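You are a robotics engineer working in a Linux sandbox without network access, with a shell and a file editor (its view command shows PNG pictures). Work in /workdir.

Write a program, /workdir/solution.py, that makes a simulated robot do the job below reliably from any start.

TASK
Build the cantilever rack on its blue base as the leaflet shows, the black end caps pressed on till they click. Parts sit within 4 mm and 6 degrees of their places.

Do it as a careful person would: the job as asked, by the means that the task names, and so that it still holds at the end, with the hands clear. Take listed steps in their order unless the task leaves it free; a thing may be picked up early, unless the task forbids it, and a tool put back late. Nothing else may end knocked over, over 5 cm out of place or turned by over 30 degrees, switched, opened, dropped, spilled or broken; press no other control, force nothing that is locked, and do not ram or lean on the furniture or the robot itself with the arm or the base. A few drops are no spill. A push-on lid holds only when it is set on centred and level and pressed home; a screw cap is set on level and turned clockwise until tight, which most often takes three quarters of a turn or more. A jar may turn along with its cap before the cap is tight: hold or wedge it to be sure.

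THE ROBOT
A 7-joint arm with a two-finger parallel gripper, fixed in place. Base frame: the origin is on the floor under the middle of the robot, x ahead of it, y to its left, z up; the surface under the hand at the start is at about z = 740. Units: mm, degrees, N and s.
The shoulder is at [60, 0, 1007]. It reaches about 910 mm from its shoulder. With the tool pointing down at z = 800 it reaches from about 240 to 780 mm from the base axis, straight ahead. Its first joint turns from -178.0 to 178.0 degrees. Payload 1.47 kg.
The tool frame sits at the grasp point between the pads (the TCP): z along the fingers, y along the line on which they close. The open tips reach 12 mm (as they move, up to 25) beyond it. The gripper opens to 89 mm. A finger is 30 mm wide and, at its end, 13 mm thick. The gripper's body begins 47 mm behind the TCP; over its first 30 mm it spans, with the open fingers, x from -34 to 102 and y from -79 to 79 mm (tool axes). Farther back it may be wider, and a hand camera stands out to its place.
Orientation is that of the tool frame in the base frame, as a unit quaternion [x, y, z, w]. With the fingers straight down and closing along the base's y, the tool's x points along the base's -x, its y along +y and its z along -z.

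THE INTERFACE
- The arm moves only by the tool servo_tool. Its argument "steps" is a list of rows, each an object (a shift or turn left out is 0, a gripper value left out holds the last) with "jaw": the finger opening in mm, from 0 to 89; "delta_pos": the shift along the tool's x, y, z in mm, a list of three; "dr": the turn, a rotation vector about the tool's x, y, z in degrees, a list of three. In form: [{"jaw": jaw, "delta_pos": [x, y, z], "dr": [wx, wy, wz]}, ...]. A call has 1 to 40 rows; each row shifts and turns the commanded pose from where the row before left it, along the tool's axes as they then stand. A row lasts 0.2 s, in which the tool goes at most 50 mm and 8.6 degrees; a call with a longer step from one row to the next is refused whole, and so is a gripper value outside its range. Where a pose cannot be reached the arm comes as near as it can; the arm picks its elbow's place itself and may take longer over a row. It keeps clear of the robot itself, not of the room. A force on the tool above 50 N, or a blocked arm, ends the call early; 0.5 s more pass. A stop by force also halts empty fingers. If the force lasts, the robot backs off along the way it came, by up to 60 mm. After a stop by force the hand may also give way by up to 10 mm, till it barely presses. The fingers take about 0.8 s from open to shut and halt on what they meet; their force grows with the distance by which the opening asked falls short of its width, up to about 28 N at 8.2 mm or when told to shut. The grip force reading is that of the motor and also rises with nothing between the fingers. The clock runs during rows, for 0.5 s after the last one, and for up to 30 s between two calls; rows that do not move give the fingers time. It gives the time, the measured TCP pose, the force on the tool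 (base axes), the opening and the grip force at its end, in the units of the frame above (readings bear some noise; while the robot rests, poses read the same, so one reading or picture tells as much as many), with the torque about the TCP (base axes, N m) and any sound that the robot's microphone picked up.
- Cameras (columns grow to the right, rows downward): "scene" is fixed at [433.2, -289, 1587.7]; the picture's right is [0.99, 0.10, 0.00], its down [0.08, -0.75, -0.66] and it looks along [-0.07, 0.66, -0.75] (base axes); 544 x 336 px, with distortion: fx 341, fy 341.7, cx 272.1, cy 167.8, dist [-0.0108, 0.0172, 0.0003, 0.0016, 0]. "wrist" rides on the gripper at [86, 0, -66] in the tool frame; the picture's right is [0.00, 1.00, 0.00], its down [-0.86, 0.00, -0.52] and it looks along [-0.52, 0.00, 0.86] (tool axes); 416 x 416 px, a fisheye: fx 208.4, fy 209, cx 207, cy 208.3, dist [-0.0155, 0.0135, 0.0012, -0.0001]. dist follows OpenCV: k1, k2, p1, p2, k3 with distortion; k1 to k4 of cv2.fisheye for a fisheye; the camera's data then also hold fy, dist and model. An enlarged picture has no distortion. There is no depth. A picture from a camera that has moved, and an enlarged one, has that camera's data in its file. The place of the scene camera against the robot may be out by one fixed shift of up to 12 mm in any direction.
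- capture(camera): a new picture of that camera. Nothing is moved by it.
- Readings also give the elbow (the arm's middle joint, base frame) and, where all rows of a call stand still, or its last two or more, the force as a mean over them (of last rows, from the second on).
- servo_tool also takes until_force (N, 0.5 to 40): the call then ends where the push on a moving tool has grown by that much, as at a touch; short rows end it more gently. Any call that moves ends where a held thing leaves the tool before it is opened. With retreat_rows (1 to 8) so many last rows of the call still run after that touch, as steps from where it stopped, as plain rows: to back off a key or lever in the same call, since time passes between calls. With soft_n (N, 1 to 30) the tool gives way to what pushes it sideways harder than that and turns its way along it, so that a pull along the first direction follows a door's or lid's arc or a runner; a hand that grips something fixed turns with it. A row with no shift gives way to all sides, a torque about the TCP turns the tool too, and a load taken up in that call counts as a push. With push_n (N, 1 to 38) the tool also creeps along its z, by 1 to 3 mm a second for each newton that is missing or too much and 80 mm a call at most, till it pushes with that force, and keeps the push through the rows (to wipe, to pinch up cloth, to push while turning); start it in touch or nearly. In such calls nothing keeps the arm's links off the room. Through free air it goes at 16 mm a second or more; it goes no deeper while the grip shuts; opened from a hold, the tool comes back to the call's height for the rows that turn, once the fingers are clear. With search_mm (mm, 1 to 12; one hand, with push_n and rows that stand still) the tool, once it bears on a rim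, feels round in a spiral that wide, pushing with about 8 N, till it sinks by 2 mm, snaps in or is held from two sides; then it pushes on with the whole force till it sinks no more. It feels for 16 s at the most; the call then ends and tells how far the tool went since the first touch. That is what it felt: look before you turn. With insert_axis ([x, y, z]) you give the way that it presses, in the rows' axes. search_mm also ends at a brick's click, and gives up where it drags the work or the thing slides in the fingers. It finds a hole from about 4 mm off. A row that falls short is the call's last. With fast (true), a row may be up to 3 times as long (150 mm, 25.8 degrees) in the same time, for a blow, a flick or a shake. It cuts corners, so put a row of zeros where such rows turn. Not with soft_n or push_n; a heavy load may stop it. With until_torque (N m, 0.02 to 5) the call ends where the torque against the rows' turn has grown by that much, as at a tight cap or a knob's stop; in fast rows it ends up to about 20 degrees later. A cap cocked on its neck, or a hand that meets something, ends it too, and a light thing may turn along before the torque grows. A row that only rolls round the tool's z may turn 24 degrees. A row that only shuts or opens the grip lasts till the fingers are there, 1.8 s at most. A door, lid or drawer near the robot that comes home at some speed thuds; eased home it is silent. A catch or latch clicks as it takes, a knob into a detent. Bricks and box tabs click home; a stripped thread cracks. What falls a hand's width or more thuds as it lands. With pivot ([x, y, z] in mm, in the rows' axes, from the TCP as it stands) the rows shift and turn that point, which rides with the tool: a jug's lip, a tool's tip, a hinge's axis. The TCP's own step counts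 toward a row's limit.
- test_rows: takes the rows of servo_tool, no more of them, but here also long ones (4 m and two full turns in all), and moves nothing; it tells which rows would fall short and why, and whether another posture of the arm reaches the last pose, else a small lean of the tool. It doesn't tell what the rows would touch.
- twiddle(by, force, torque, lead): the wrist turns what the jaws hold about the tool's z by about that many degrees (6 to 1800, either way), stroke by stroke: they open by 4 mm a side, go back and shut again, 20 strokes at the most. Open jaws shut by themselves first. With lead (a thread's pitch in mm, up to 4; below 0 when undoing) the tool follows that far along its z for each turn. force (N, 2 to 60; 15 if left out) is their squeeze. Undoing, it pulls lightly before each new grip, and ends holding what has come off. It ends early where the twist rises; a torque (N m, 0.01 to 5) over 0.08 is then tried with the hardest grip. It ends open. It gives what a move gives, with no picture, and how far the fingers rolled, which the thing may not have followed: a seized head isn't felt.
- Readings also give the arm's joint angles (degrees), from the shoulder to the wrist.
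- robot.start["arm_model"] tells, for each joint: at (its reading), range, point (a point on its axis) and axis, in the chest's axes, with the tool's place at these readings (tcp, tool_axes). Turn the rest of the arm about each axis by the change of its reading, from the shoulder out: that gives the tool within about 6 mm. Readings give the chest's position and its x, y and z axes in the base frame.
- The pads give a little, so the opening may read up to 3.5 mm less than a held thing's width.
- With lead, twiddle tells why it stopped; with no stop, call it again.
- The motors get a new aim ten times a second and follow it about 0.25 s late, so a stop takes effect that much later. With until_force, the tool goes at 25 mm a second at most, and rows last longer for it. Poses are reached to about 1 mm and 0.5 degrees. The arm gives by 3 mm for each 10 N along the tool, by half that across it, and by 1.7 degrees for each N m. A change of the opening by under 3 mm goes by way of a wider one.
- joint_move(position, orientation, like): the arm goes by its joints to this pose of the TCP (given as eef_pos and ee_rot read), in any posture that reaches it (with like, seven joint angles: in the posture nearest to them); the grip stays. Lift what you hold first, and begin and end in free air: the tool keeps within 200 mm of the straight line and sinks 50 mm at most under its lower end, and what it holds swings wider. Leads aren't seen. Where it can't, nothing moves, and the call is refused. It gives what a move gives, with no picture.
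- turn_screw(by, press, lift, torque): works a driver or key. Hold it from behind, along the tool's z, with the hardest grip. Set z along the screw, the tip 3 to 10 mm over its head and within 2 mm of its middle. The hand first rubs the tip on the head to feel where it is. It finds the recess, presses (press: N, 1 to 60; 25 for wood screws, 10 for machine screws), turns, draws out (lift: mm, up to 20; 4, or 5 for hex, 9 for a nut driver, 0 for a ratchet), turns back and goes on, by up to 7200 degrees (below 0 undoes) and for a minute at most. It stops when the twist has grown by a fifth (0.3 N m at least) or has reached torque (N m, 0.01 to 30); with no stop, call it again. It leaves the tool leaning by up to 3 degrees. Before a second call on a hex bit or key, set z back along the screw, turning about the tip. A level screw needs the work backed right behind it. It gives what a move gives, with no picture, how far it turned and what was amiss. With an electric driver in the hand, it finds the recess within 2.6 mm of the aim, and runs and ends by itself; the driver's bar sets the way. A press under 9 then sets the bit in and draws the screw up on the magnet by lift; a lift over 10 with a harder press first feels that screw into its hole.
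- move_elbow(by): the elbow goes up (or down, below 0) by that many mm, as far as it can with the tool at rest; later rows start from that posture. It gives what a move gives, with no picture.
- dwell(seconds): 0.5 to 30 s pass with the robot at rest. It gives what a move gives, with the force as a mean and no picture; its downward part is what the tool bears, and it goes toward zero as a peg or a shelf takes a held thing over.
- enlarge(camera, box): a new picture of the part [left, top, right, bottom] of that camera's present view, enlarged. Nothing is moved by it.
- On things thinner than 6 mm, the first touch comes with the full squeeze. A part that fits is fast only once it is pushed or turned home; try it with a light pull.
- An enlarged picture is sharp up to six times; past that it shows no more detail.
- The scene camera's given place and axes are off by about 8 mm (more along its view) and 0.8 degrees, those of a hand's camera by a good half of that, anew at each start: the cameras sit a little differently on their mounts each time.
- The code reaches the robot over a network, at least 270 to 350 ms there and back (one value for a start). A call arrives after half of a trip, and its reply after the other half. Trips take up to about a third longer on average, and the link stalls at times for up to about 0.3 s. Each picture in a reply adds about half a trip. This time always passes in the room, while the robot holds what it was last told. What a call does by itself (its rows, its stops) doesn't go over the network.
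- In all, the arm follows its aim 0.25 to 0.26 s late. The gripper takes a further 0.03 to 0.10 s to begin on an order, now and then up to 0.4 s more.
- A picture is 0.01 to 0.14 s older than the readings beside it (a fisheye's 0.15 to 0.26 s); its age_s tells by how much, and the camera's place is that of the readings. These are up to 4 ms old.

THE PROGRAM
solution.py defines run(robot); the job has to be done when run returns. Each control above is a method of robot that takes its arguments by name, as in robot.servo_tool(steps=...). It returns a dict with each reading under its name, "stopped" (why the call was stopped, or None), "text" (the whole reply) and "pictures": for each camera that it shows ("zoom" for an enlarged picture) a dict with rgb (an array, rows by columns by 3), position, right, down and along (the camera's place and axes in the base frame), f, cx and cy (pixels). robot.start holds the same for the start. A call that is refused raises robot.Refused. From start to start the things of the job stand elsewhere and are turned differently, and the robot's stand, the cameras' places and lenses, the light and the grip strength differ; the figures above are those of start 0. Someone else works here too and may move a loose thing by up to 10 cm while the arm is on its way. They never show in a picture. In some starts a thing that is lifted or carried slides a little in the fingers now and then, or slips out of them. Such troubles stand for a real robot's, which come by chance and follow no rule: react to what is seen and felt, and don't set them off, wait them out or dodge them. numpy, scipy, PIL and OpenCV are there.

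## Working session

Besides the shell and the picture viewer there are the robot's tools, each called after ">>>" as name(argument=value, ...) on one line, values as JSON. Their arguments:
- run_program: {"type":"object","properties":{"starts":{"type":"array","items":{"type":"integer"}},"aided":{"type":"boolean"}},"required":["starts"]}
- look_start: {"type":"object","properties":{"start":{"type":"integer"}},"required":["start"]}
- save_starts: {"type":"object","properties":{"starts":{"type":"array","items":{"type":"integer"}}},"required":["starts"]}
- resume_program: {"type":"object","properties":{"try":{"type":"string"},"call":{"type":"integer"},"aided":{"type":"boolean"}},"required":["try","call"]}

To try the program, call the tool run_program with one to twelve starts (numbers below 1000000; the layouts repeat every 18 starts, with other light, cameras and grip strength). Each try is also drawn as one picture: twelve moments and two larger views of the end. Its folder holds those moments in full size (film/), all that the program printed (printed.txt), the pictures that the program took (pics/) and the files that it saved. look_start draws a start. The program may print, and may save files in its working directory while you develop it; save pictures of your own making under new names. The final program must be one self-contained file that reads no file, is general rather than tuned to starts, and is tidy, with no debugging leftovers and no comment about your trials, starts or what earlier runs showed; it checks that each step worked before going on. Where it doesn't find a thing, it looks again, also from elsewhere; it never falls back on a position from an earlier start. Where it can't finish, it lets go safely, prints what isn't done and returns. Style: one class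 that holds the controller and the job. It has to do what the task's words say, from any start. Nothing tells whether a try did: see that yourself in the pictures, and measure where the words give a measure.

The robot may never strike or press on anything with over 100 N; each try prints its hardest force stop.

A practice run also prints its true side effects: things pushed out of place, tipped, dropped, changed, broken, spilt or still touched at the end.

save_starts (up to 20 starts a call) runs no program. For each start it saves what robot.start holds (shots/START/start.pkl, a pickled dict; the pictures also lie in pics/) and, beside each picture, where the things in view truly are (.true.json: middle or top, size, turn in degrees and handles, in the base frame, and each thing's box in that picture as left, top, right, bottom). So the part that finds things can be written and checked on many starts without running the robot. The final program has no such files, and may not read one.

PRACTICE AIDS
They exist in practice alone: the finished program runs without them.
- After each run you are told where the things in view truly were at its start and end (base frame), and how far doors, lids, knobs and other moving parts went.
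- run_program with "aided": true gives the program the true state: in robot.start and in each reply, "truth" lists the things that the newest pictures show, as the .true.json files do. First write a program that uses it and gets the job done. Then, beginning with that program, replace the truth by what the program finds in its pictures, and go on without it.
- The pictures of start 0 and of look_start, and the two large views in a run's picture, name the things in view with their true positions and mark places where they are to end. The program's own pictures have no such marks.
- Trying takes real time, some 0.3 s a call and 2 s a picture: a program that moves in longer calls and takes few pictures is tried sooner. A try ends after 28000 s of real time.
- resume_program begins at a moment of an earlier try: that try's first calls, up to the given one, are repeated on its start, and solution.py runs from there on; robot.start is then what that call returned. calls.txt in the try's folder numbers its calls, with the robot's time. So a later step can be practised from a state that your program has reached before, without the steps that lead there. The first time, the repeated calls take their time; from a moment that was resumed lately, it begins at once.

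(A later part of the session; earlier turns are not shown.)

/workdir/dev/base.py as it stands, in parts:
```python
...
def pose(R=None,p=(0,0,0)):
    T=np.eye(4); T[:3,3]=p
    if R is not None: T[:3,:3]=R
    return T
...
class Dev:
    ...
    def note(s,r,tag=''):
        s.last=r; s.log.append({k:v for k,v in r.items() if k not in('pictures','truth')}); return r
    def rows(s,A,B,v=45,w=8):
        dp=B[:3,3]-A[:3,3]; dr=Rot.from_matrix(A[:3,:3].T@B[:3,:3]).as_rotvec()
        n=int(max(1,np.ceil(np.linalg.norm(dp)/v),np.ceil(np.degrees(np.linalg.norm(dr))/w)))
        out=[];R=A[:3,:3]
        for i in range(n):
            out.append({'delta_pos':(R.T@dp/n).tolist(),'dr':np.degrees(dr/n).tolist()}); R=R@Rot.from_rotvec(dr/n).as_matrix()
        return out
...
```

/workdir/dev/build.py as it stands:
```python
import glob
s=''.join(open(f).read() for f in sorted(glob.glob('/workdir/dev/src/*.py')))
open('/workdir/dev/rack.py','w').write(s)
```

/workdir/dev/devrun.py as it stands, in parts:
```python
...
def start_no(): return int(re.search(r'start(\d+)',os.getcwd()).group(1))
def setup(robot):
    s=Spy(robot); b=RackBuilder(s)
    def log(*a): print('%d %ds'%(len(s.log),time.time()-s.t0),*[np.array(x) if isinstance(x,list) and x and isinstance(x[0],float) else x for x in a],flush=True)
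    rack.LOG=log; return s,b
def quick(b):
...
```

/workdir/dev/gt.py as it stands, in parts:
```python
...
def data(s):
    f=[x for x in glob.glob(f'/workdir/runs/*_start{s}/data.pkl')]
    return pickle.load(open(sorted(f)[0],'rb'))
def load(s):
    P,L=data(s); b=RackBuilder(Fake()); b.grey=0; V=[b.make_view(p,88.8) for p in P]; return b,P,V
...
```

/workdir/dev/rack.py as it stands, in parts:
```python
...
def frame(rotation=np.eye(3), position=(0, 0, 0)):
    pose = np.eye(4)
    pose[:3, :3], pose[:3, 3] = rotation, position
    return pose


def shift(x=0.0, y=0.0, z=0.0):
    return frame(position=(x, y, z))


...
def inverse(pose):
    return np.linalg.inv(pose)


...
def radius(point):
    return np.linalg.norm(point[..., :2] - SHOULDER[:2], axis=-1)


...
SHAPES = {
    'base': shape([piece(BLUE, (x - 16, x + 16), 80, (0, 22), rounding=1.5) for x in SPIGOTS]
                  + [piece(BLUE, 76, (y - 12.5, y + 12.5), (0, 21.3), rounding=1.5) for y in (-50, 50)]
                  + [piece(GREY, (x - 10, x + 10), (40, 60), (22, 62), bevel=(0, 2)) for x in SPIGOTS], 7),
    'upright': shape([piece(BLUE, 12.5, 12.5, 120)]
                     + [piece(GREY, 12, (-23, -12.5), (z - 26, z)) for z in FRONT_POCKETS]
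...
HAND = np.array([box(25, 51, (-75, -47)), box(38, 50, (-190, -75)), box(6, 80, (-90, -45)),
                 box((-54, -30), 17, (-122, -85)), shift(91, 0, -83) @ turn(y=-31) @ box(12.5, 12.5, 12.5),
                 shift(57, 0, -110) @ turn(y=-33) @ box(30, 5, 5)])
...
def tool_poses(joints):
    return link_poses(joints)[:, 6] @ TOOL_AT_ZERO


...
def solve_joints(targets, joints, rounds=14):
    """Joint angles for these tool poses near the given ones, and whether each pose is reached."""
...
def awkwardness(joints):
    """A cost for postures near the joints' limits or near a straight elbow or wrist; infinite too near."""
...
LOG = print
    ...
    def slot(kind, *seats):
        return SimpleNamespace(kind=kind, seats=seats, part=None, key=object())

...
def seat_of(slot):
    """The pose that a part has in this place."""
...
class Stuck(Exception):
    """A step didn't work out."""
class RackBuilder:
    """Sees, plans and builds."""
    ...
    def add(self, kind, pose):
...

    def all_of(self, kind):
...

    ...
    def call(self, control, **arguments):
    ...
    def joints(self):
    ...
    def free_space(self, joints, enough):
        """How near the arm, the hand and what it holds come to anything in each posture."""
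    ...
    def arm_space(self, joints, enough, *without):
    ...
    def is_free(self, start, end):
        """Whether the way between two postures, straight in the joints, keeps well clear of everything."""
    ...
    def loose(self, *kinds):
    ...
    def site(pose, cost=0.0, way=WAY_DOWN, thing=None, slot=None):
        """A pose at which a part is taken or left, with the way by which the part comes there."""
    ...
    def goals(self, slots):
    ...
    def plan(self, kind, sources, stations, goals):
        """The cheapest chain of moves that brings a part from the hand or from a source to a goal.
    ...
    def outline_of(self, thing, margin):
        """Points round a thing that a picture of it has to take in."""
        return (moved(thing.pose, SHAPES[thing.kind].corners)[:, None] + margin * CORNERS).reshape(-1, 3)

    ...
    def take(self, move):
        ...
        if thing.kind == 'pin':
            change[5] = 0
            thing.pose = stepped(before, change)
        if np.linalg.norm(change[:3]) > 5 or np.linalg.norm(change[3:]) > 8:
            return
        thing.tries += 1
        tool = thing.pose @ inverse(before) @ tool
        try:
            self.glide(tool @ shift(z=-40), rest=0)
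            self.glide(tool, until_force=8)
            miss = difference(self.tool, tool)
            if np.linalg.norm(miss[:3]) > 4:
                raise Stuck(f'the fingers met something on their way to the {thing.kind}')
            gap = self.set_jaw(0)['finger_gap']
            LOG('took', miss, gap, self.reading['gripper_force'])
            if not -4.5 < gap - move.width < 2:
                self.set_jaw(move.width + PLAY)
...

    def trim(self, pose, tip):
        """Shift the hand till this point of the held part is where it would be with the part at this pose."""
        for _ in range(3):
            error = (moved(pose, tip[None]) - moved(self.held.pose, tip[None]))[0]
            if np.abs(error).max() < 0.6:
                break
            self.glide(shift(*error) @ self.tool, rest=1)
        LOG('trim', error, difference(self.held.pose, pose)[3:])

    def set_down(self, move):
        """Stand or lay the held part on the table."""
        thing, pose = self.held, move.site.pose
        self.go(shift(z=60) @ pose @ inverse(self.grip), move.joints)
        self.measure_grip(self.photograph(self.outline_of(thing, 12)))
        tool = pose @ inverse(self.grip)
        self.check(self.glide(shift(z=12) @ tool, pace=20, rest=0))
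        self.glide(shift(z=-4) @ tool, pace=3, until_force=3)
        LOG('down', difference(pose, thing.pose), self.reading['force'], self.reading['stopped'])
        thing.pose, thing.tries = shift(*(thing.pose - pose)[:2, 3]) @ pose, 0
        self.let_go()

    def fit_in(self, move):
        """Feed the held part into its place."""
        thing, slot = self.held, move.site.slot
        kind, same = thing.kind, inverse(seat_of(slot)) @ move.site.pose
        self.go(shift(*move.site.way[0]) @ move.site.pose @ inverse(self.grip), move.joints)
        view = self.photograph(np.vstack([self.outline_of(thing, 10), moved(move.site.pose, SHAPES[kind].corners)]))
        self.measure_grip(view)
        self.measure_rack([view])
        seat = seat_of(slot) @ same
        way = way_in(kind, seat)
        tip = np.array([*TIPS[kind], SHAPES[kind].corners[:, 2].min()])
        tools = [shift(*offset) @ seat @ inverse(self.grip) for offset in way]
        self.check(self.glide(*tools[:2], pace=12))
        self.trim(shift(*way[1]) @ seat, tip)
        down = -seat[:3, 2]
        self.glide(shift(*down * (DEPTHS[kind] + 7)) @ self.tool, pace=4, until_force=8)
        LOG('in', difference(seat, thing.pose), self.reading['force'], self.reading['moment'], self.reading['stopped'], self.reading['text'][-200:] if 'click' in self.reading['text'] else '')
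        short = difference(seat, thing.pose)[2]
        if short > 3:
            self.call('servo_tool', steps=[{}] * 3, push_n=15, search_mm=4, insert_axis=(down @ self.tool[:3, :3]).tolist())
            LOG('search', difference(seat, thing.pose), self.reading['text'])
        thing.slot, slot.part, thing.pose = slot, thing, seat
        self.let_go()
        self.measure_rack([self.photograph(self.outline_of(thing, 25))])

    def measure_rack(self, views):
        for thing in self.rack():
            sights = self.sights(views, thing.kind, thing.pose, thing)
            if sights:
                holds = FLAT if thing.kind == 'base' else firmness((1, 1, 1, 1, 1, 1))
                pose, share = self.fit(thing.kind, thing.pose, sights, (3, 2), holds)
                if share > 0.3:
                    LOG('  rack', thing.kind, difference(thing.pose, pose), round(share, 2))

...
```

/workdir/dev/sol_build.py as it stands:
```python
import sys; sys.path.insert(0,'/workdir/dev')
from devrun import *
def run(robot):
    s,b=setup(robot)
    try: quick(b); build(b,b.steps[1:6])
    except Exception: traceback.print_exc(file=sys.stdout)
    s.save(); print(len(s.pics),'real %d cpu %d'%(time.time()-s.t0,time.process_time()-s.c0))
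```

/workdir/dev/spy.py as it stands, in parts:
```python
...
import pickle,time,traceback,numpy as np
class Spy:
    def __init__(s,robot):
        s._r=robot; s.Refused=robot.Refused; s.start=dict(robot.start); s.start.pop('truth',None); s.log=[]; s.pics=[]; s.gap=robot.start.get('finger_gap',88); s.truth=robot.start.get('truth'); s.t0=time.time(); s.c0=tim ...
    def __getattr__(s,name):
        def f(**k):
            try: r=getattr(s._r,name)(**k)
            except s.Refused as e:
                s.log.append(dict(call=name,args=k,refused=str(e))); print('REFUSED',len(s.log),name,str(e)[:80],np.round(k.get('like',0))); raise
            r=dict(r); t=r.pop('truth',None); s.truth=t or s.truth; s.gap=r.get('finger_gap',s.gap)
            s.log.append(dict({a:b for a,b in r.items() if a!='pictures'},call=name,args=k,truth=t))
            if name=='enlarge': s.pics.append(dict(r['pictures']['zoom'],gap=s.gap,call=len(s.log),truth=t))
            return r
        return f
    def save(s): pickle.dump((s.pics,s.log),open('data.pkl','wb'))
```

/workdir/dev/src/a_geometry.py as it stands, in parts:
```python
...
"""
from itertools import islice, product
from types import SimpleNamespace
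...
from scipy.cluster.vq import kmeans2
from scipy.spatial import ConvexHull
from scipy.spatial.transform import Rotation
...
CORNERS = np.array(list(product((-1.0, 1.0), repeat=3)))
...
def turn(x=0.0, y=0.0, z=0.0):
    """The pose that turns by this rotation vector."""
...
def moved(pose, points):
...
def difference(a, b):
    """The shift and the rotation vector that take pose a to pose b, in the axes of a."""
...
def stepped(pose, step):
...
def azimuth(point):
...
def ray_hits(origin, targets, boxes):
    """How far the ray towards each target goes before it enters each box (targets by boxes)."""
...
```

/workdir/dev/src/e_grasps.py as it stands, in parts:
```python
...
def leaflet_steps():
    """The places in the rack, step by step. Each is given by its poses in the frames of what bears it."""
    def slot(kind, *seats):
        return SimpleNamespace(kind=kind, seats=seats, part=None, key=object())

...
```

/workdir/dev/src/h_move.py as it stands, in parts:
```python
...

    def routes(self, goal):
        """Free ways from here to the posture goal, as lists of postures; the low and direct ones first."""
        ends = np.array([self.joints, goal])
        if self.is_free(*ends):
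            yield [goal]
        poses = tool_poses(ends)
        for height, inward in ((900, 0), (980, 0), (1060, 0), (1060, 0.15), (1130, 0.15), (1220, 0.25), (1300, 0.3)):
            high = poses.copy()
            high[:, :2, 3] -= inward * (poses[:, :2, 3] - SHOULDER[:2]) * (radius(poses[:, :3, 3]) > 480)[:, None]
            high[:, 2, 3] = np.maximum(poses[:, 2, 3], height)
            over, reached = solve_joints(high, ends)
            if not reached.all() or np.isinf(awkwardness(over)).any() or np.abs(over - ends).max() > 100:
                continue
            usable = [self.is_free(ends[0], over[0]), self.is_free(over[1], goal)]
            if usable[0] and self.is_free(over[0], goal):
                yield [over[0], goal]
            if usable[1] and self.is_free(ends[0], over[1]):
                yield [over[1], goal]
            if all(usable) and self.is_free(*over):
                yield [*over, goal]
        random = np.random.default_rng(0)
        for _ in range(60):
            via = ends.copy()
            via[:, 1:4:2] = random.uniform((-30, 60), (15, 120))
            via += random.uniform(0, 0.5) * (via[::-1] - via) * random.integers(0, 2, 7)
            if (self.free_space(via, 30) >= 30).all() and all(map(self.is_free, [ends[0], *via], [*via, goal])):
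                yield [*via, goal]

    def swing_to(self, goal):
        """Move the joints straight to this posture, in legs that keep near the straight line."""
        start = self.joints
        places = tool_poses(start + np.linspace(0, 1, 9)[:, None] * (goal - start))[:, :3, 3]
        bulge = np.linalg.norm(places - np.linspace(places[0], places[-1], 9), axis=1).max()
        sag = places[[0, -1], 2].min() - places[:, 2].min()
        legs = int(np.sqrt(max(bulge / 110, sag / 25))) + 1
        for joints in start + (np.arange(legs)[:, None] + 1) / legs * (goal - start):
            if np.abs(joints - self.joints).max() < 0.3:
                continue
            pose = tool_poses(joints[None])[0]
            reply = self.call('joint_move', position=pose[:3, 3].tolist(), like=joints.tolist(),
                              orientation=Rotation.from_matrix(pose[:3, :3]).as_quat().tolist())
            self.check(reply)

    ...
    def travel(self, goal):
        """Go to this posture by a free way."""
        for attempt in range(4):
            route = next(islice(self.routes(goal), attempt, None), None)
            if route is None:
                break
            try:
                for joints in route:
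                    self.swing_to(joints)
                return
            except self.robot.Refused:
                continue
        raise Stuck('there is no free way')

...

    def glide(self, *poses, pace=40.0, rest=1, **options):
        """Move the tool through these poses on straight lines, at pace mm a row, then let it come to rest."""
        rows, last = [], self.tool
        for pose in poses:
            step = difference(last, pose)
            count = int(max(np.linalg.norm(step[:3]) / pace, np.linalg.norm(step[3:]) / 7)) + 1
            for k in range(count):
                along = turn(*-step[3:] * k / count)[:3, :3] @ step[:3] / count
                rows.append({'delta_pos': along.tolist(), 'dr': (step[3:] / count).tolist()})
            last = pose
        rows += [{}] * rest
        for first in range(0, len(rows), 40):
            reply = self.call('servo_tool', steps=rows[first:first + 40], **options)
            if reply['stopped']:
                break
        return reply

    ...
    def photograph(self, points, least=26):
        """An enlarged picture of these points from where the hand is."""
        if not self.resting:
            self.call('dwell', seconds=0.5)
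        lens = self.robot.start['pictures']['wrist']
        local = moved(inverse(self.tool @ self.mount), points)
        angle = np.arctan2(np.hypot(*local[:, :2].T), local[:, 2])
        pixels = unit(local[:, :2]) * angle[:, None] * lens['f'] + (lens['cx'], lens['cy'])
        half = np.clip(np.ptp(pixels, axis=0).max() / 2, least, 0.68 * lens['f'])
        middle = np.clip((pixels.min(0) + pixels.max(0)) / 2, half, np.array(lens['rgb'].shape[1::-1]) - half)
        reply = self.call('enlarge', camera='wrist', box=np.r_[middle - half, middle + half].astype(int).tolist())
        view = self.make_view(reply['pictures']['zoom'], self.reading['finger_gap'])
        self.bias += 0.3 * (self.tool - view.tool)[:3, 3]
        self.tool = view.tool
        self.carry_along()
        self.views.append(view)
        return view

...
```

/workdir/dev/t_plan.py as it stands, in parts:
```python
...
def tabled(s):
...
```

```bash
cd /workdir/dev; export OMP_NUM_THREADS=1; cat > t5.py <<'EOF'
from t_plan import *
P,L=pickle.load(open('../runs/014_start72/data.pkl','rb'))
b=tabled(54); steps=b.steps; steps[0][0].part=b.all_of('base')[0]; b.all_of('base')[0].slot=steps[0][0]
def put(sl):
    t=b.loose(sl.kind)[0]; t.slot=sl; sl.part=t; t.pose=seat_of(sl)
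for st in steps[1:4]:
    for sl in st: put(sl)
b.reading=L[211]; b.tool=frame(Rotation.from_quat(b.reading['ee_rot']).as_matrix(),b.reading['eef_pos'])
t=min(b.loose('arm'),key=lambda t:np.linalg.norm(t.pose[:2,3]-(137,704))); t.pose=shift(z=70)@t.pose; b.held=t; b.grip=inverse(b.tool)@t.pose; b.width=20
m=b.plan('arm',[],[],b.goals(steps[4])); T=shift(*m.site.way[0])@m.site.pose@inverse(b.grip)
g=solve_joints(T[None],m.joints[None])[0][0]; print(b.joints,g,b.free_space(np.array([b.joints,g]),50))
ends=np.array([b.joints,g]); poses=tool_poses(ends)
for height,inward in ((900,0),(980,0),(1060,0),(1060,.15),(1130,.15)):
    high=poses.copy(); high[:, :2, 3] -= inward * (poses[:, :2, 3] - SHOULDER[:2]) * (radius(poses[:, :3, 3]) > 480)[:, None]; high[:,2,3]=height
    o,r=solve_joints(high,ends); print(height,r,o,awkwardness(o))
    for a,c in ((ends[0],o[0]),(o[0],o[1]),(o[1],g)): print(b.is_free(a,c),b.free_space(np.linspace(a,c,14),50).round())
print(b.arm_space(ends,50))
EOF
python3 t5.py
```

```text
[  80.7   51.4    4.1   56.6   -0.6   67.6 -149.5] [  78.51   -7.94    0.1   148.77  -17.85   27.84 -127.54] [42.17 30.  ]
900 [ True  True] [[  80.78   50.9     4.1    53.78   -0.57   70.92 -149.43]
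 [  79.27  -12.98    0.09  146.48  -14.72   35.02 -130.55]] [0.15 0.01]
True [42. 44. 50. 50. 50. 50. 50. 50. 50. 50. 50. 50. 50. 50.]
False [50. 50. 50. 50. 50. 50. 49. 30. 11. 15. 10. 19.  8. 30.]
True [30. 30. 30. 29. 29. 29. 29. 29. 29. 29. 29. 30. 30. 30.]
980 [ True  True] [[  81.56   56.41    4.1    30.8    -0.81   88.36 -149.16]
 [  80.18  -20.07    0.15  138.74  -11.26   49.64 -134.38]] [2.73 0.01]
True [42. 50. 50. 50. 50. 50. 50. 50. 50. 50. 50. 50. 50. 50.]
False [50. 50. 50. 50. 50. 50. 50. 50. 50. 50. 31. 24.  7. 30.]
False [30. 28. 26. 25. 24. 23. 23. 23. 23. 24. 25. 26. 28. 30.]
1060 [False  True] [[  82.19   60.02    4.11   12.31   -1.15  102.85 -148.7 ]
 [  80.76  -22.7     0.16  127.77   -9.73   63.12 -136.71]] [inf  0.]
True [42. 50. 50. 50. 50. 50. 50. 50. 50. 50. 50. 50. 50. 50.]
False [50. 50. 50. 50. 50. 50. 50. 50. 50. 50. 50. 35. 20. 40.]
False [40. 29. 21. 18. 15. 13. 13. 13. 13. 15. 18. 21. 25. 30.]
1060 [ True  True] [[  79.53   21.59    4.14   74.72    1.13   79.26 -149.69]
 [  80.76  -22.7     0.16  127.77   -9.73   63.12 -136.71]] [0.16 0.  ]
True [42. 50. 50. 50. 50. 50. 50. 50. 50. 50. 50. 50. 50. 50.]
False [50. 50. 50. 50. 50. 50. 50. 50. 48. 35. 23. 23. 32. 40.]
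False [40. 29. 21. 18. 15. 13. 13. 13. 13. 15. 18. 21. 25. 30.]
1130 [ True  True] [[  80.02   26.25    4.14   56.01    0.78   93.3  -149.11]
 [  81.16  -21.92    0.15  115.73   -9.1    74.3  -138.27]] [0.13 0.  ]
True [42. 50. 50. 50. 50. 50. 50. 50. 50. 50. 50. 50. 50. 50.]
True [50. 50. 50. 50. 50. 50. 50. 50. 50. 50. 50. 50. 50. 50.]
False [50. 50. 30. 20. 16. 10.  1.  1.  3.  5.  9. 15. 22. 30.]
[50. 50.]
```

```bash
cd /workdir/dev; export OMP_NUM_THREADS=1 OPENBLAS_NUM_THREADS=1
python3 - <<'EOF'
p='src/h_move.py'; s=open(p).read()
a=s.index('    def routes(self'); b=s.index('    def swing_to')
s=s[:a]+'''    def route(self, goal, attempt):
        """A short free way from here to the posture goal, through postures that lie scattered above both ends."""
        ends = np.array([self.joints, goal])
        if attempt == 0 and self.is_free(*ends):
            return [goal]
        random = np.random.default_rng(attempt)
        near = np.repeat(ends, 30, axis=0)
        poses = tool_poses(near)
        for pose, offset in zip(poses, random.uniform((-200, -90, 20), (90, 90, 380), (len(near), 3))):
            pose[:3, 3] += turn(z=azimuth(pose[:3, 3]))[:3, :3] @ offset * random.uniform(0.4, 1)
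        over, reached = solve_joints(poses, near, 7)
        tucked = ends[0] + random.integers(0, 3, (16, 7)) / 2 * (goal - ends[0])
        tucked[:, 1:4:2] = random.uniform((-30, 60), (15, 120), (16, 2))
        nodes = np.vstack([over[reached & (np.abs(over - near).max(1) < 90)], tucked])
        nodes = nodes[np.isfinite(awkwardness(nodes))]
        space = self.free_space(nodes, 80)
        nodes, cramp = np.vstack([ends, nodes[space > 28]]), np.r_[0, 0, 80 - space[space > 28]]
        length = np.linalg.norm((nodes[:, None] - nodes) * (1, 1, 1, 1, 0.4, 0.4, 0.2), axis=2) + 40 + cramp + cramp[:, None]
        length[0, 1] = length[1, 0] = np.inf
        free = set()
        for _ in range(250):
            distance, previous = dijkstra(length, indices=0, return_predecessors=True)
            if np.isinf(distance[1]):
                break
            way = [1]
            while way[0]:
                way.insert(0, previous[way[0]])
            for i, j in sorted(set(zip(way, way[1:])) - free, key=min):
                if not self.is_free(nodes[i], nodes[j]):
                    length[i, j] = length[j, i] = np.inf
                    break
                free.add((i, j))
            else:
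                return list(nodes[way[1:]])
        return []

'''+s[b:]
a=s.index("        for attempt in range(4):\n            route = next"); b=s.index("        raise Stuck('there is no free way')")
s=s[:a]+'''        for attempt in range(3):
            try:
                for joints in self.route(goal, attempt):
                    self.swing_to(joints)
                    if (joints == goal).all():
                        return
            except self.robot.Refused:
                continue
'''+s[b:]
s=s.replace("pace=40.0, rest=1, **options","pace=40.0, **options").replace("rows += [{}] * rest","rows.append({})")
s=s.replace("""            for k in range(count):
                along = turn(*-step[3:] * k / count)[:3, :3] @ step[:3] / count
                rows.append({'delta_pos': along.tolist(), 'dr': (step[3:] / count).tolist()})
            last = pose
""","""            for aim in [stepped(last, step * (k + 1) / count) for k in range(count)]:
                row = difference(last, aim).round(1)
                rows.append({'delta_pos': row[:3].tolist(), 'dr': row[3:].tolist()})
                last = stepped(last, row)
""")
s=s.replace("""        local = moved(inverse(self.tool @ self.mount), points)
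        angle = np.arctan2(np.hypot(*local[:, :2].T), local[:, 2])
""","""        shown = np.isinf(ray_hits(self.mount[:3, 3], moved(inverse(self.tool), points), HAND[:3])).all(1)
        local = moved(inverse(self.tool @ self.mount), points[shown] if shown.any() else points)
        angle = np.arctan2(np.hypot(*local[:, :2].T), local[:, 2])
""")
open(p,'w').write(s)
p='src/a_geometry.py'; s=open(p).read()
s=s.replace("from itertools import islice, product","from itertools import product").replace("from scipy.spatial import ConvexHull","from scipy.sparse.csgraph import dijkstra\nfrom scipy.spatial import ConvexHull")
open(p,'w').write(s)
p='src/j_act.py'; s=open(p).read()
s=s.replace(", rest=0)",")").replace(", rest=1)",")")
s=s.replace("""        return (moved(thing.pose, SHAPES[thing.kind].corners)[:, None] + margin * CORNERS).reshape(-1, 3)""","""        return (moved(thing.pose, SHAPES[thing.kind].edge[::5])[:, None] + margin * CORNERS).reshape(-1, 3)""")
s=s.replace("""            self.glide(tool @ shift(z=-40))
            self.glide(tool, until_force=8)
            miss = difference(self.tool, tool)
            if np.linalg.norm(miss[:3]) > 4:
                raise Stuck(f'the fingers met something on their way to the {thing.kind}')
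""","""            self.glide(tool @ shift(z=-40), tool, until_force=8)
            if np.linalg.norm(difference(self.tool, tool)[:3]) > 5:
                raise Stuck(f'the fingers met something on their way to the {thing.kind}')
            self.trim(tool, np.zeros(3))
            miss = difference(self.tool, tool)
""")
a=s.index("    def trim("); b=s.index("    def set_down")
s=s[:a]+'''    def trim(self, tool, point):
        """Shift the hand till this point of its frame is where it would be with the tool at this pose."""
        for left in (3, 2, 1, 0):
            error = (tool - self.tool)[:3] @ np.r_[point, 1]
            if np.linalg.norm(error) < 1.2 - 0.15 * left or not left:
                break
            self.glide(shift(*0.75 * error) @ self.tool)
        LOG('trim', 3 - left, error, difference(self.tool, tool)[3:])

'''+s[b:]
s=s.replace("self.trim(shift(*way[1]) @ seat, tip)","self.trim(tools[1], moved(self.grip, tip[None])[0])")
s=s.replace("self.reading['text'])\n        thing.slot","self.reading['stopped'])\n        thing.slot")
s=s.replace("self.reading['moment'], self.reading['stopped'], self","self.reading['moment'], str(self.reading['stopped'])[:18], self").replace("self.reading['force'], self.reading['stopped'])","self.reading['force'])")
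s=s.replace("""                if share > 0.3:
                    LOG('  rack', thing.kind, difference(thing.pose, pose), round(share, 2))""","""                if share > 0.3:
                    LOG('  rack', thing.kind, difference(thing.pose, pose), round(share, 2))""")
open(p,'w').write(s)
p='spy.py'; s=open(p).read()
s=s.replace("        def f(**k):\n","        def f(**k):\n            if s.pics and 'things' not in s.pics[-1] and s.b: s.pics[-1].update(things=[(t.kind,t.pose.copy(),t is s.b.held,bool(t.slot)) for t in s.b.things],mount=s.b.mount,grey=s.b.greys[-1])\n")
s=s.replace("s._r=robot;","s._r=robot; s.b=None;")
open(p,'w').write(s)
p='devrun.py'; s=open(p).read()
s=s.replace("b=RackBuilder(s)\n","""b=s.b=RackBuilder(s)
    adv=b.advance
    def advance(*a):
        snap(s,b); return adv(*a)
    b.advance=advance
""")
s=s.replace("def setup(","""def snap(s,b):
    os.makedirs('snap',exist_ok=True)
    d={k:v for k,v in b.__dict__.items() if k not in ('robot','views') and not callable(v)}; d['reading']={k:v for k,v in b.reading.items() if k not in ('pictures','truth')}
    pickle.dump(d,open('snap/%04d.pkl'%(len(s.log)+s.first),'wb'))
def restore(b,run,call):
    b.__dict__.update(pickle.load(open('/workdir/runs/%s/snap/%04d.pkl'%(run,call),'rb')))
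def setup(""")
s=s.replace("s=Spy(robot);","s=Spy(robot); s.first=0;")
open(p,'w').write(s)
EOF
sed -i 's/, part=None, key=object())/, part=None, number=next(numbers))/; s/^    def slot(kind, \*seats):/    numbers = count()\n\n    def slot(kind, *seats):/' src/e_grasps.py
sed -i 's/^from itertools import product/from itertools import count, product/' src/a_geometry.py
python3 build.py; sed -i '/^for height/,$d' t5.py; cat >> t5.py <<'EOF'
for a in range(4):
    t0=time.time(); print(np.array(b.route(g,a)),time.time()-t0)
EOF
python3 t5.py; cp sol_build.py ../solution.py; sed -i 's/b.steps\[1:6\]/b.steps[1:]/' ../solution.py
```

```text
[  80.7   51.4    4.1   56.6   -0.6   67.6 -149.5] [  78.51   -7.94    0.1   148.77  -17.85   27.84 -127.54] [42.17 30.  ]
[[  86.91  -25.4     0.36  139.66  -12.03   55.22 -127.92]
 [  78.51   -7.94    0.1   148.77  -17.85   27.84 -127.54]] 0.358151912689209
[[  85.24  -18.43    0.26  148.69  -15.24   39.32 -124.71]
 [  78.51   -7.94    0.1   148.77  -17.85   27.84 -127.54]] 0.24483251571655273
[[  84.59  -13.78    0.24  144.23  -15.17   39.01 -125.37]
 [  78.51   -7.94    0.1   148.77  -17.85   27.84 -127.54]] 0.3180975914001465
[[  86.54  -16.83    0.3   149.69  -16.47   37.1  -122.  ]
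 [  78.51   -7.94    0.1   148.77  -17.85   27.84 -127.54]] 0.26320767402648926
```

```bash
cd /workdir/dev; python3 - <<'EOF'
p='devrun.py'; s=open(p).read()
s=s.replace("for x in a],flush=True)","for x in a],file=LOGF,flush=True)").replace("def setup(robot):\n","def setup(robot):\n    LOGF=open('log.txt','w')\n")
s=s.replace("rack.LOG=log;","rack.LOG=s.note=log;")
open(p,'w').write(s)
p='spy.py'; s=open(p).read()
s=s.replace("print('REFUSED',len(s.log),name","s.note('REFUSED',len(s.log),name").replace("s._r=robot;","s._r=robot; s.note=print;")
s=s.replace("            if name=='enlarge':","""            odd=[k for k in r if k not in KNOWN and not k.startswith('stopped in row')]
            if odd: s.note('ODD',{k:r[k] for k in odd})
            if name=='enlarge':""")
s=s.replace("class Spy:","""KNOWN={'stopped','text','time','eef_pos','ee_rot','force','moment','finger_gap','gripper_force','joint angles','elbow',"joints allow a turn about the tool's z of",'chest position','chest axes','pictures','mean force','the tool went since the first touch'}
class Spy:""")
open(p,'w').write(s)
p='src/j_act.py'; s=open(p).read()
s=s.replace("""        thing.slot, slot.part, thing.pose = slot, thing, seat
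""","""        if kind == 'cap':
            for push in (15, 25, 36):
                self.call('servo_tool', steps=[{}] * 8, push_n=push)
                LOG('press', push, difference(seat, thing.pose), self.reading['force'], self.reading['text'][-150:].replace('\\n', ' '))
        thing.slot, slot.part, thing.pose = slot, thing, seat
""")
open(p,'w').write(s)
EOF
python3 build.py
```

```text
(no output)
```

>>> run_program(starts=[90,74,81,86], aided=true)

```text
start 90: the program ran to its end; ended at 346 s after 191 calls; force stops 0; side effects: none; picture: runs/016_start90/film.png
truly, at the start (base frame, mm): blue rack base middle [262.0, 375.0, 771.0], turned -48.0 degrees; blue upright middle [705.0, 274.0, 860.0], turned -17.0 degrees; blue upright middle [602.0, 323.0, 878.0], turned -112.0 degrees; orange arm middle [-5.0, 618.0, 774.0], turned -61.0 degrees; yellow stop pin middle [468.0, 388.0, 759.0], turned 28.0 degrees; orange arm middle [22.0, 569.0, 774.0], turned -61.0 degrees; yellow stop pin middle [413.0, 37.0, 759.0], turned 177.0 degrees; orange arm middle [-58.0, 664.0, 750.0], turned 149.0 degrees; yellow stop pin middle [350.0, 108.0, 759.0], turned -162.0 degrees; orange arm middle [137.0, 704.0, 773.0], turned -37.0 degrees; yellow stop pin middle [294.0, 203.0, 759.0], turned 148.0 degrees; orange arm middle [147.0, 567.0, 774.0], turned -15.0 degrees; yellow stop pin middle [621.0, 149.0, 759.0], turned -17.0 degrees; orange arm middle [-12.0, 469.0, 746.0], turned 153.0 degrees; yellow stop pin middle [528.0, 181.0, 759.0], turned -156.0 degrees; green back tie middle [433.0, 483.0, 762.0], turned 80.0 degrees
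truly, at the end (base frame, mm): blue rack base middle [262.0, 375.0, 771.0], turned -48.0 degrees; blue upright middle [359.0, 340.0, 882.0], turned -49.0 degrees; blue upright middle [240.0, 475.0, 882.0], turned -48.0 degrees; orange arm middle [-5.0, 618.0, 774.0], turned -61.0 degrees; yellow stop pin middle [468.0, 388.0, 759.0], turned 28.0 degrees; orange arm middle [59.0, 565.0, 774.0], turned -58.0 degrees; yellow stop pin middle [413.0, 37.0, 759.0], turned 177.0 degrees; orange arm middle [-58.0, 664.0, 750.0], turned 149.0 degrees; yellow stop pin middle [350.0, 108.0, 759.0], turned -162.0 degrees; orange arm middle [194.0, 434.0, 798.0], turned -48.0 degrees; yellow stop pin middle [294.0, 203.0, 759.0], turned 148.0 degrees; orange arm middle [147.0, 567.0, 774.0], turned -15.0 degrees; yellow stop pin middle [621.0, 149.0, 759.0], turned -17.0 degrees; orange arm middle [-12.0, 469.0, 746.0], turned 153.0 degrees; yellow stop pin middle [528.0, 181.0, 759.0], turned -156.0 degrees; green back tie middle [315.0, 421.0, 817.0], turned -48.0 degrees
38 real 355 cpu 16

start 74: the program ran to its end; ended at 449 s after 250 calls; force stops 0; side effects: cant arm is still touched; picture: runs/016_start74/film.png
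truly, at the start (base frame, mm): blue rack base middle [332.0, 375.0, 771.0], turned -45.0 degrees; blue upright middle [487.0, 172.0, 785.0], turned -29.0 degrees; blue upright middle [595.0, 84.0, 860.0], turned 33.0 degrees; orange arm middle [148.0, 434.0, 759.0], turned 45.0 degrees; orange arm middle [79.0, 650.0, 750.0], turned -7.0 degrees; yellow stop pin middle [279.0, 265.0, 759.0], turned -27.0 degrees; orange arm middle [173.0, 720.0, 755.0], turned -140.0 degrees; yellow stop pin middle [568.0, 460.0, 759.0], turned -169.0 degrees; orange arm middle [341.0, 589.0, 750.0], turned -36.0 degrees; yellow stop pin middle [221.0, 308.0, 759.0], turned -79.0 degrees; orange arm middle [193.0, 577.0, 759.0], turned 141.0 degrees; yellow stop pin middle [682.0, 176.0, 759.0], turned -97.0 degrees; orange arm middle [197.0, 504.0, 759.0], turned 144.0 degrees; yellow stop pin middle [610.0, 31.0, 759.0], turned -112.0 degrees; green back tie middle [660.0, 376.0, 747.0], turned -31.0 degrees; green back tie middle [466.0, 509.0, 762.0], turned -45.0 degrees
truly, at the end (base frame, mm): blue rack base middle [332.0, 375.0, 771.0], turned -45.0 degrees; blue upright middle [304.0, 474.0, 882.0], turned -45.0 degrees; blue upright middle [431.0, 347.0, 882.0], turned -45.0 degrees; orange arm middle [148.0, 434.0, 759.0], turned 45.0 degrees; yellow stop pin middle [489.0, 112.0, 747.0], turned 45.0 degrees; orange arm middle [261.0, 429.0, 798.0], turned -45.0 degrees; yellow stop pin middle [279.0, 265.0, 759.0], turned -27.0 degrees; orange arm middle [554.0, -1.0, 856.0], turned -45.0 degrees; orange arm middle [341.0, 589.0, 750.0], turned -36.0 degrees; yellow stop pin middle [221.0, 308.0, 759.0], turned -79.0 degrees; orange arm middle [193.0, 577.0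, 759.0], turned 139.0 degrees; yellow stop pin middle [682.0, 176.0, 759.0], turned -97.0 degrees; orange arm middle [197.0, 504.0, 759.0], turned 142.0 degrees; yellow stop pin middle [610.0, 31.0, 759.0], turned -112.0 degrees; green back tie middle [382.0, 425.0, 916.0], turned -45.0 degrees; green back tie middle [382.0, 425.0, 816.0], turned -45.0 degrees
46 real 488 cpu 30

start 81: the program ran to its end; ended at 92 s after 55 calls; force stops 0; side effects: cant post is still touched; picture: runs/016_start81/film.png
truly, at the start (base frame, mm): blue rack base middle [312.0, 279.0, 771.0], turned 44.0 degrees; blue upright middle [420.0, 190.0, 860.0], turned 157.0 degrees; blue upright middle [752.0, 353.0, 763.0], turned 137.0 degrees; orange arm middle [112.0, 417.0, 755.0], turned 136.0 degrees; yellow stop pin middle [584.0, 57.0, 759.0], turned 31.0 degrees; orange arm middle [231.0, 487.0, 755.0], turned -132.0 degrees; yellow stop pin middle [510.0, -29.0, 759.0], turned 83.0 degrees; orange arm middle [199.0, 354.0, 750.0], turned 111.0 degrees; yellow stop pin middle [648.0, 24.0, 759.0], turned -143.0 degrees; orange arm middle [223.0, 706.0, 750.0], turned 22.0 degrees; yellow stop pin middle [534.0, 271.0, 759.0], turned 150.0 degrees; orange arm middle [172.0, 603.0, 759.0], turned 131.0 degrees; yellow stop pin middle [681.0, 53.0, 759.0], turned 10.0 degrees; orange arm middle [292.0, 551.0, 759.0], turned 148.0 degrees; yellow stop pin middle [328.0, 445.0, 759.0], turned -126.0 degrees; green back tie middle [431.0, 403.0, 762.0], turned -45.0 degrees
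truly, at the end (base frame, mm): blue rack base middle [312.0, 279.0, 771.0], turned 44.0 degrees; blue upright middle [342.0, 378.0, 882.0], turned 44.0 degrees; blue upright middle [752.0, 354.0, 833.0], turned 136.0 degrees; orange arm middle [112.0, 417.0, 755.0], turned 136.0 degrees; yellow stop pin middle [584.0, 57.0, 759.0], turned 31.0 degrees; orange arm middle [231.0, 487.0, 755.0], turned -132.0 degrees; yellow stop pin middle [510.0, -29.0, 759.0], turned 83.0 degrees; orange arm middle [199.0, 354.0, 750.0], turned 111.0 degrees; yellow stop pin middle [648.0, 24.0, 759.0], turned -143.0 degrees; orange arm middle [223.0, 706.0, 750.0], turned 22.0 degrees; yellow stop pin middle [534.0, 271.0, 759.0], turned 150.0 degrees; orange arm middle [172.0, 603.0, 759.0], turned 131.0 degrees; yellow stop pin middle [681.0, 53.0, 759.0], turned 10.0 degrees; orange arm middle [292.0, 551.0, 759.0], turned 148.0 degrees; yellow stop pin middle [328.0, 445.0, 759.0], turned -126.0 degrees; green back tie middle [431.0, 403.0, 762.0], turned -45.0 degrees
12 real 104 cpu 5

start 86: the program ran to its end; ended at 519 s after 266 calls; force stops 0; side effects: cant arm is still touched; picture: runs/016_start86/film.png
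truly, at the start (base frame, mm): blue rack base middle [332.0, 305.0, 771.0], turned -44.0 degrees; blue upright middle [545.0, 24.0, 860.0], turned 130.0 degrees; blue upright middle [503.0, -52.0, 860.0], turned 133.0 degrees; orange arm middle [152.0, 504.0, 774.0], turned -179.0 degrees; yellow stop pin middle [494.0, 242.0, 759.0], turned -50.0 degrees; orange arm middle [243.0, 232.0, 750.0], turned 44.0 degrees; yellow stop pin middle [673.0, 106.0, 759.0], turned 100.0 degrees; orange arm middle [276.0, 461.0, 755.0], turned 117.0 degrees; yellow stop pin middle [647.0, 463.0, 759.0], turned -18.0 degrees; orange arm middle [207.0, 605.0, 774.0], turned -44.0 degrees; yellow stop pin middle [750.0, 375.0, 759.0], turned -28.0 degrees; orange arm middle [124.0, 658.0, 750.0], turned 106.0 degrees; yellow stop pin middle [420.0, 36.0, 759.0], turned 5.0 degrees; orange arm middle [50.0, 450.0, 759.0], turned 1.0 degrees; yellow stop pin middle [346.0, 117.0, 759.0], turned -37.0 degrees; green back tie middle [462.0, 390.0, 762.0], turned -29.0 degrees
truly, at the end (base frame, mm): blue rack base middle [332.0, 305.0, 771.0], turned -44.0 degrees; blue upright middle [302.0, 404.0, 882.0], turned -44.0 degrees; blue upright middle [431.0, 278.0, 882.0], turned -44.0 degrees; orange arm middle [151.0, 503.0, 843.0], turned -179.0 degrees; yellow stop pin middle [494.0, 242.0, 759.0], turned -50.0 degrees; orange arm middle [243.0, 232.0, 750.0], turned 44.0 degrees; yellow stop pin middle [673.0, 106.0, 759.0], turned 100.0 degrees; orange arm middle [276.0, 461.0, 755.0], turned 117.0 degrees; yellow stop pin middle [647.0, 463.0, 759.0], turned -18.0 degrees; orange arm middle [259.0, 360.0, 798.0], turned -44.0 degrees; yellow stop pin middle [750.0, 375.0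, 759.0], turned -28.0 degrees; orange arm middle [124.0, 658.0, 750.0], turned 106.0 degrees; yellow stop pin middle [420.0, 36.0, 759.0], turned 5.0 degrees; orange arm middle [50.0, 450.0, 759.0], turned 4.0 degrees; yellow stop pin middle [346.0, 117.0, 759.0], turned -37.0 degrees; green back tie middle [452.0, 367.0, 775.0], turned -15.0 degrees
53 real 545 cpu 60
```

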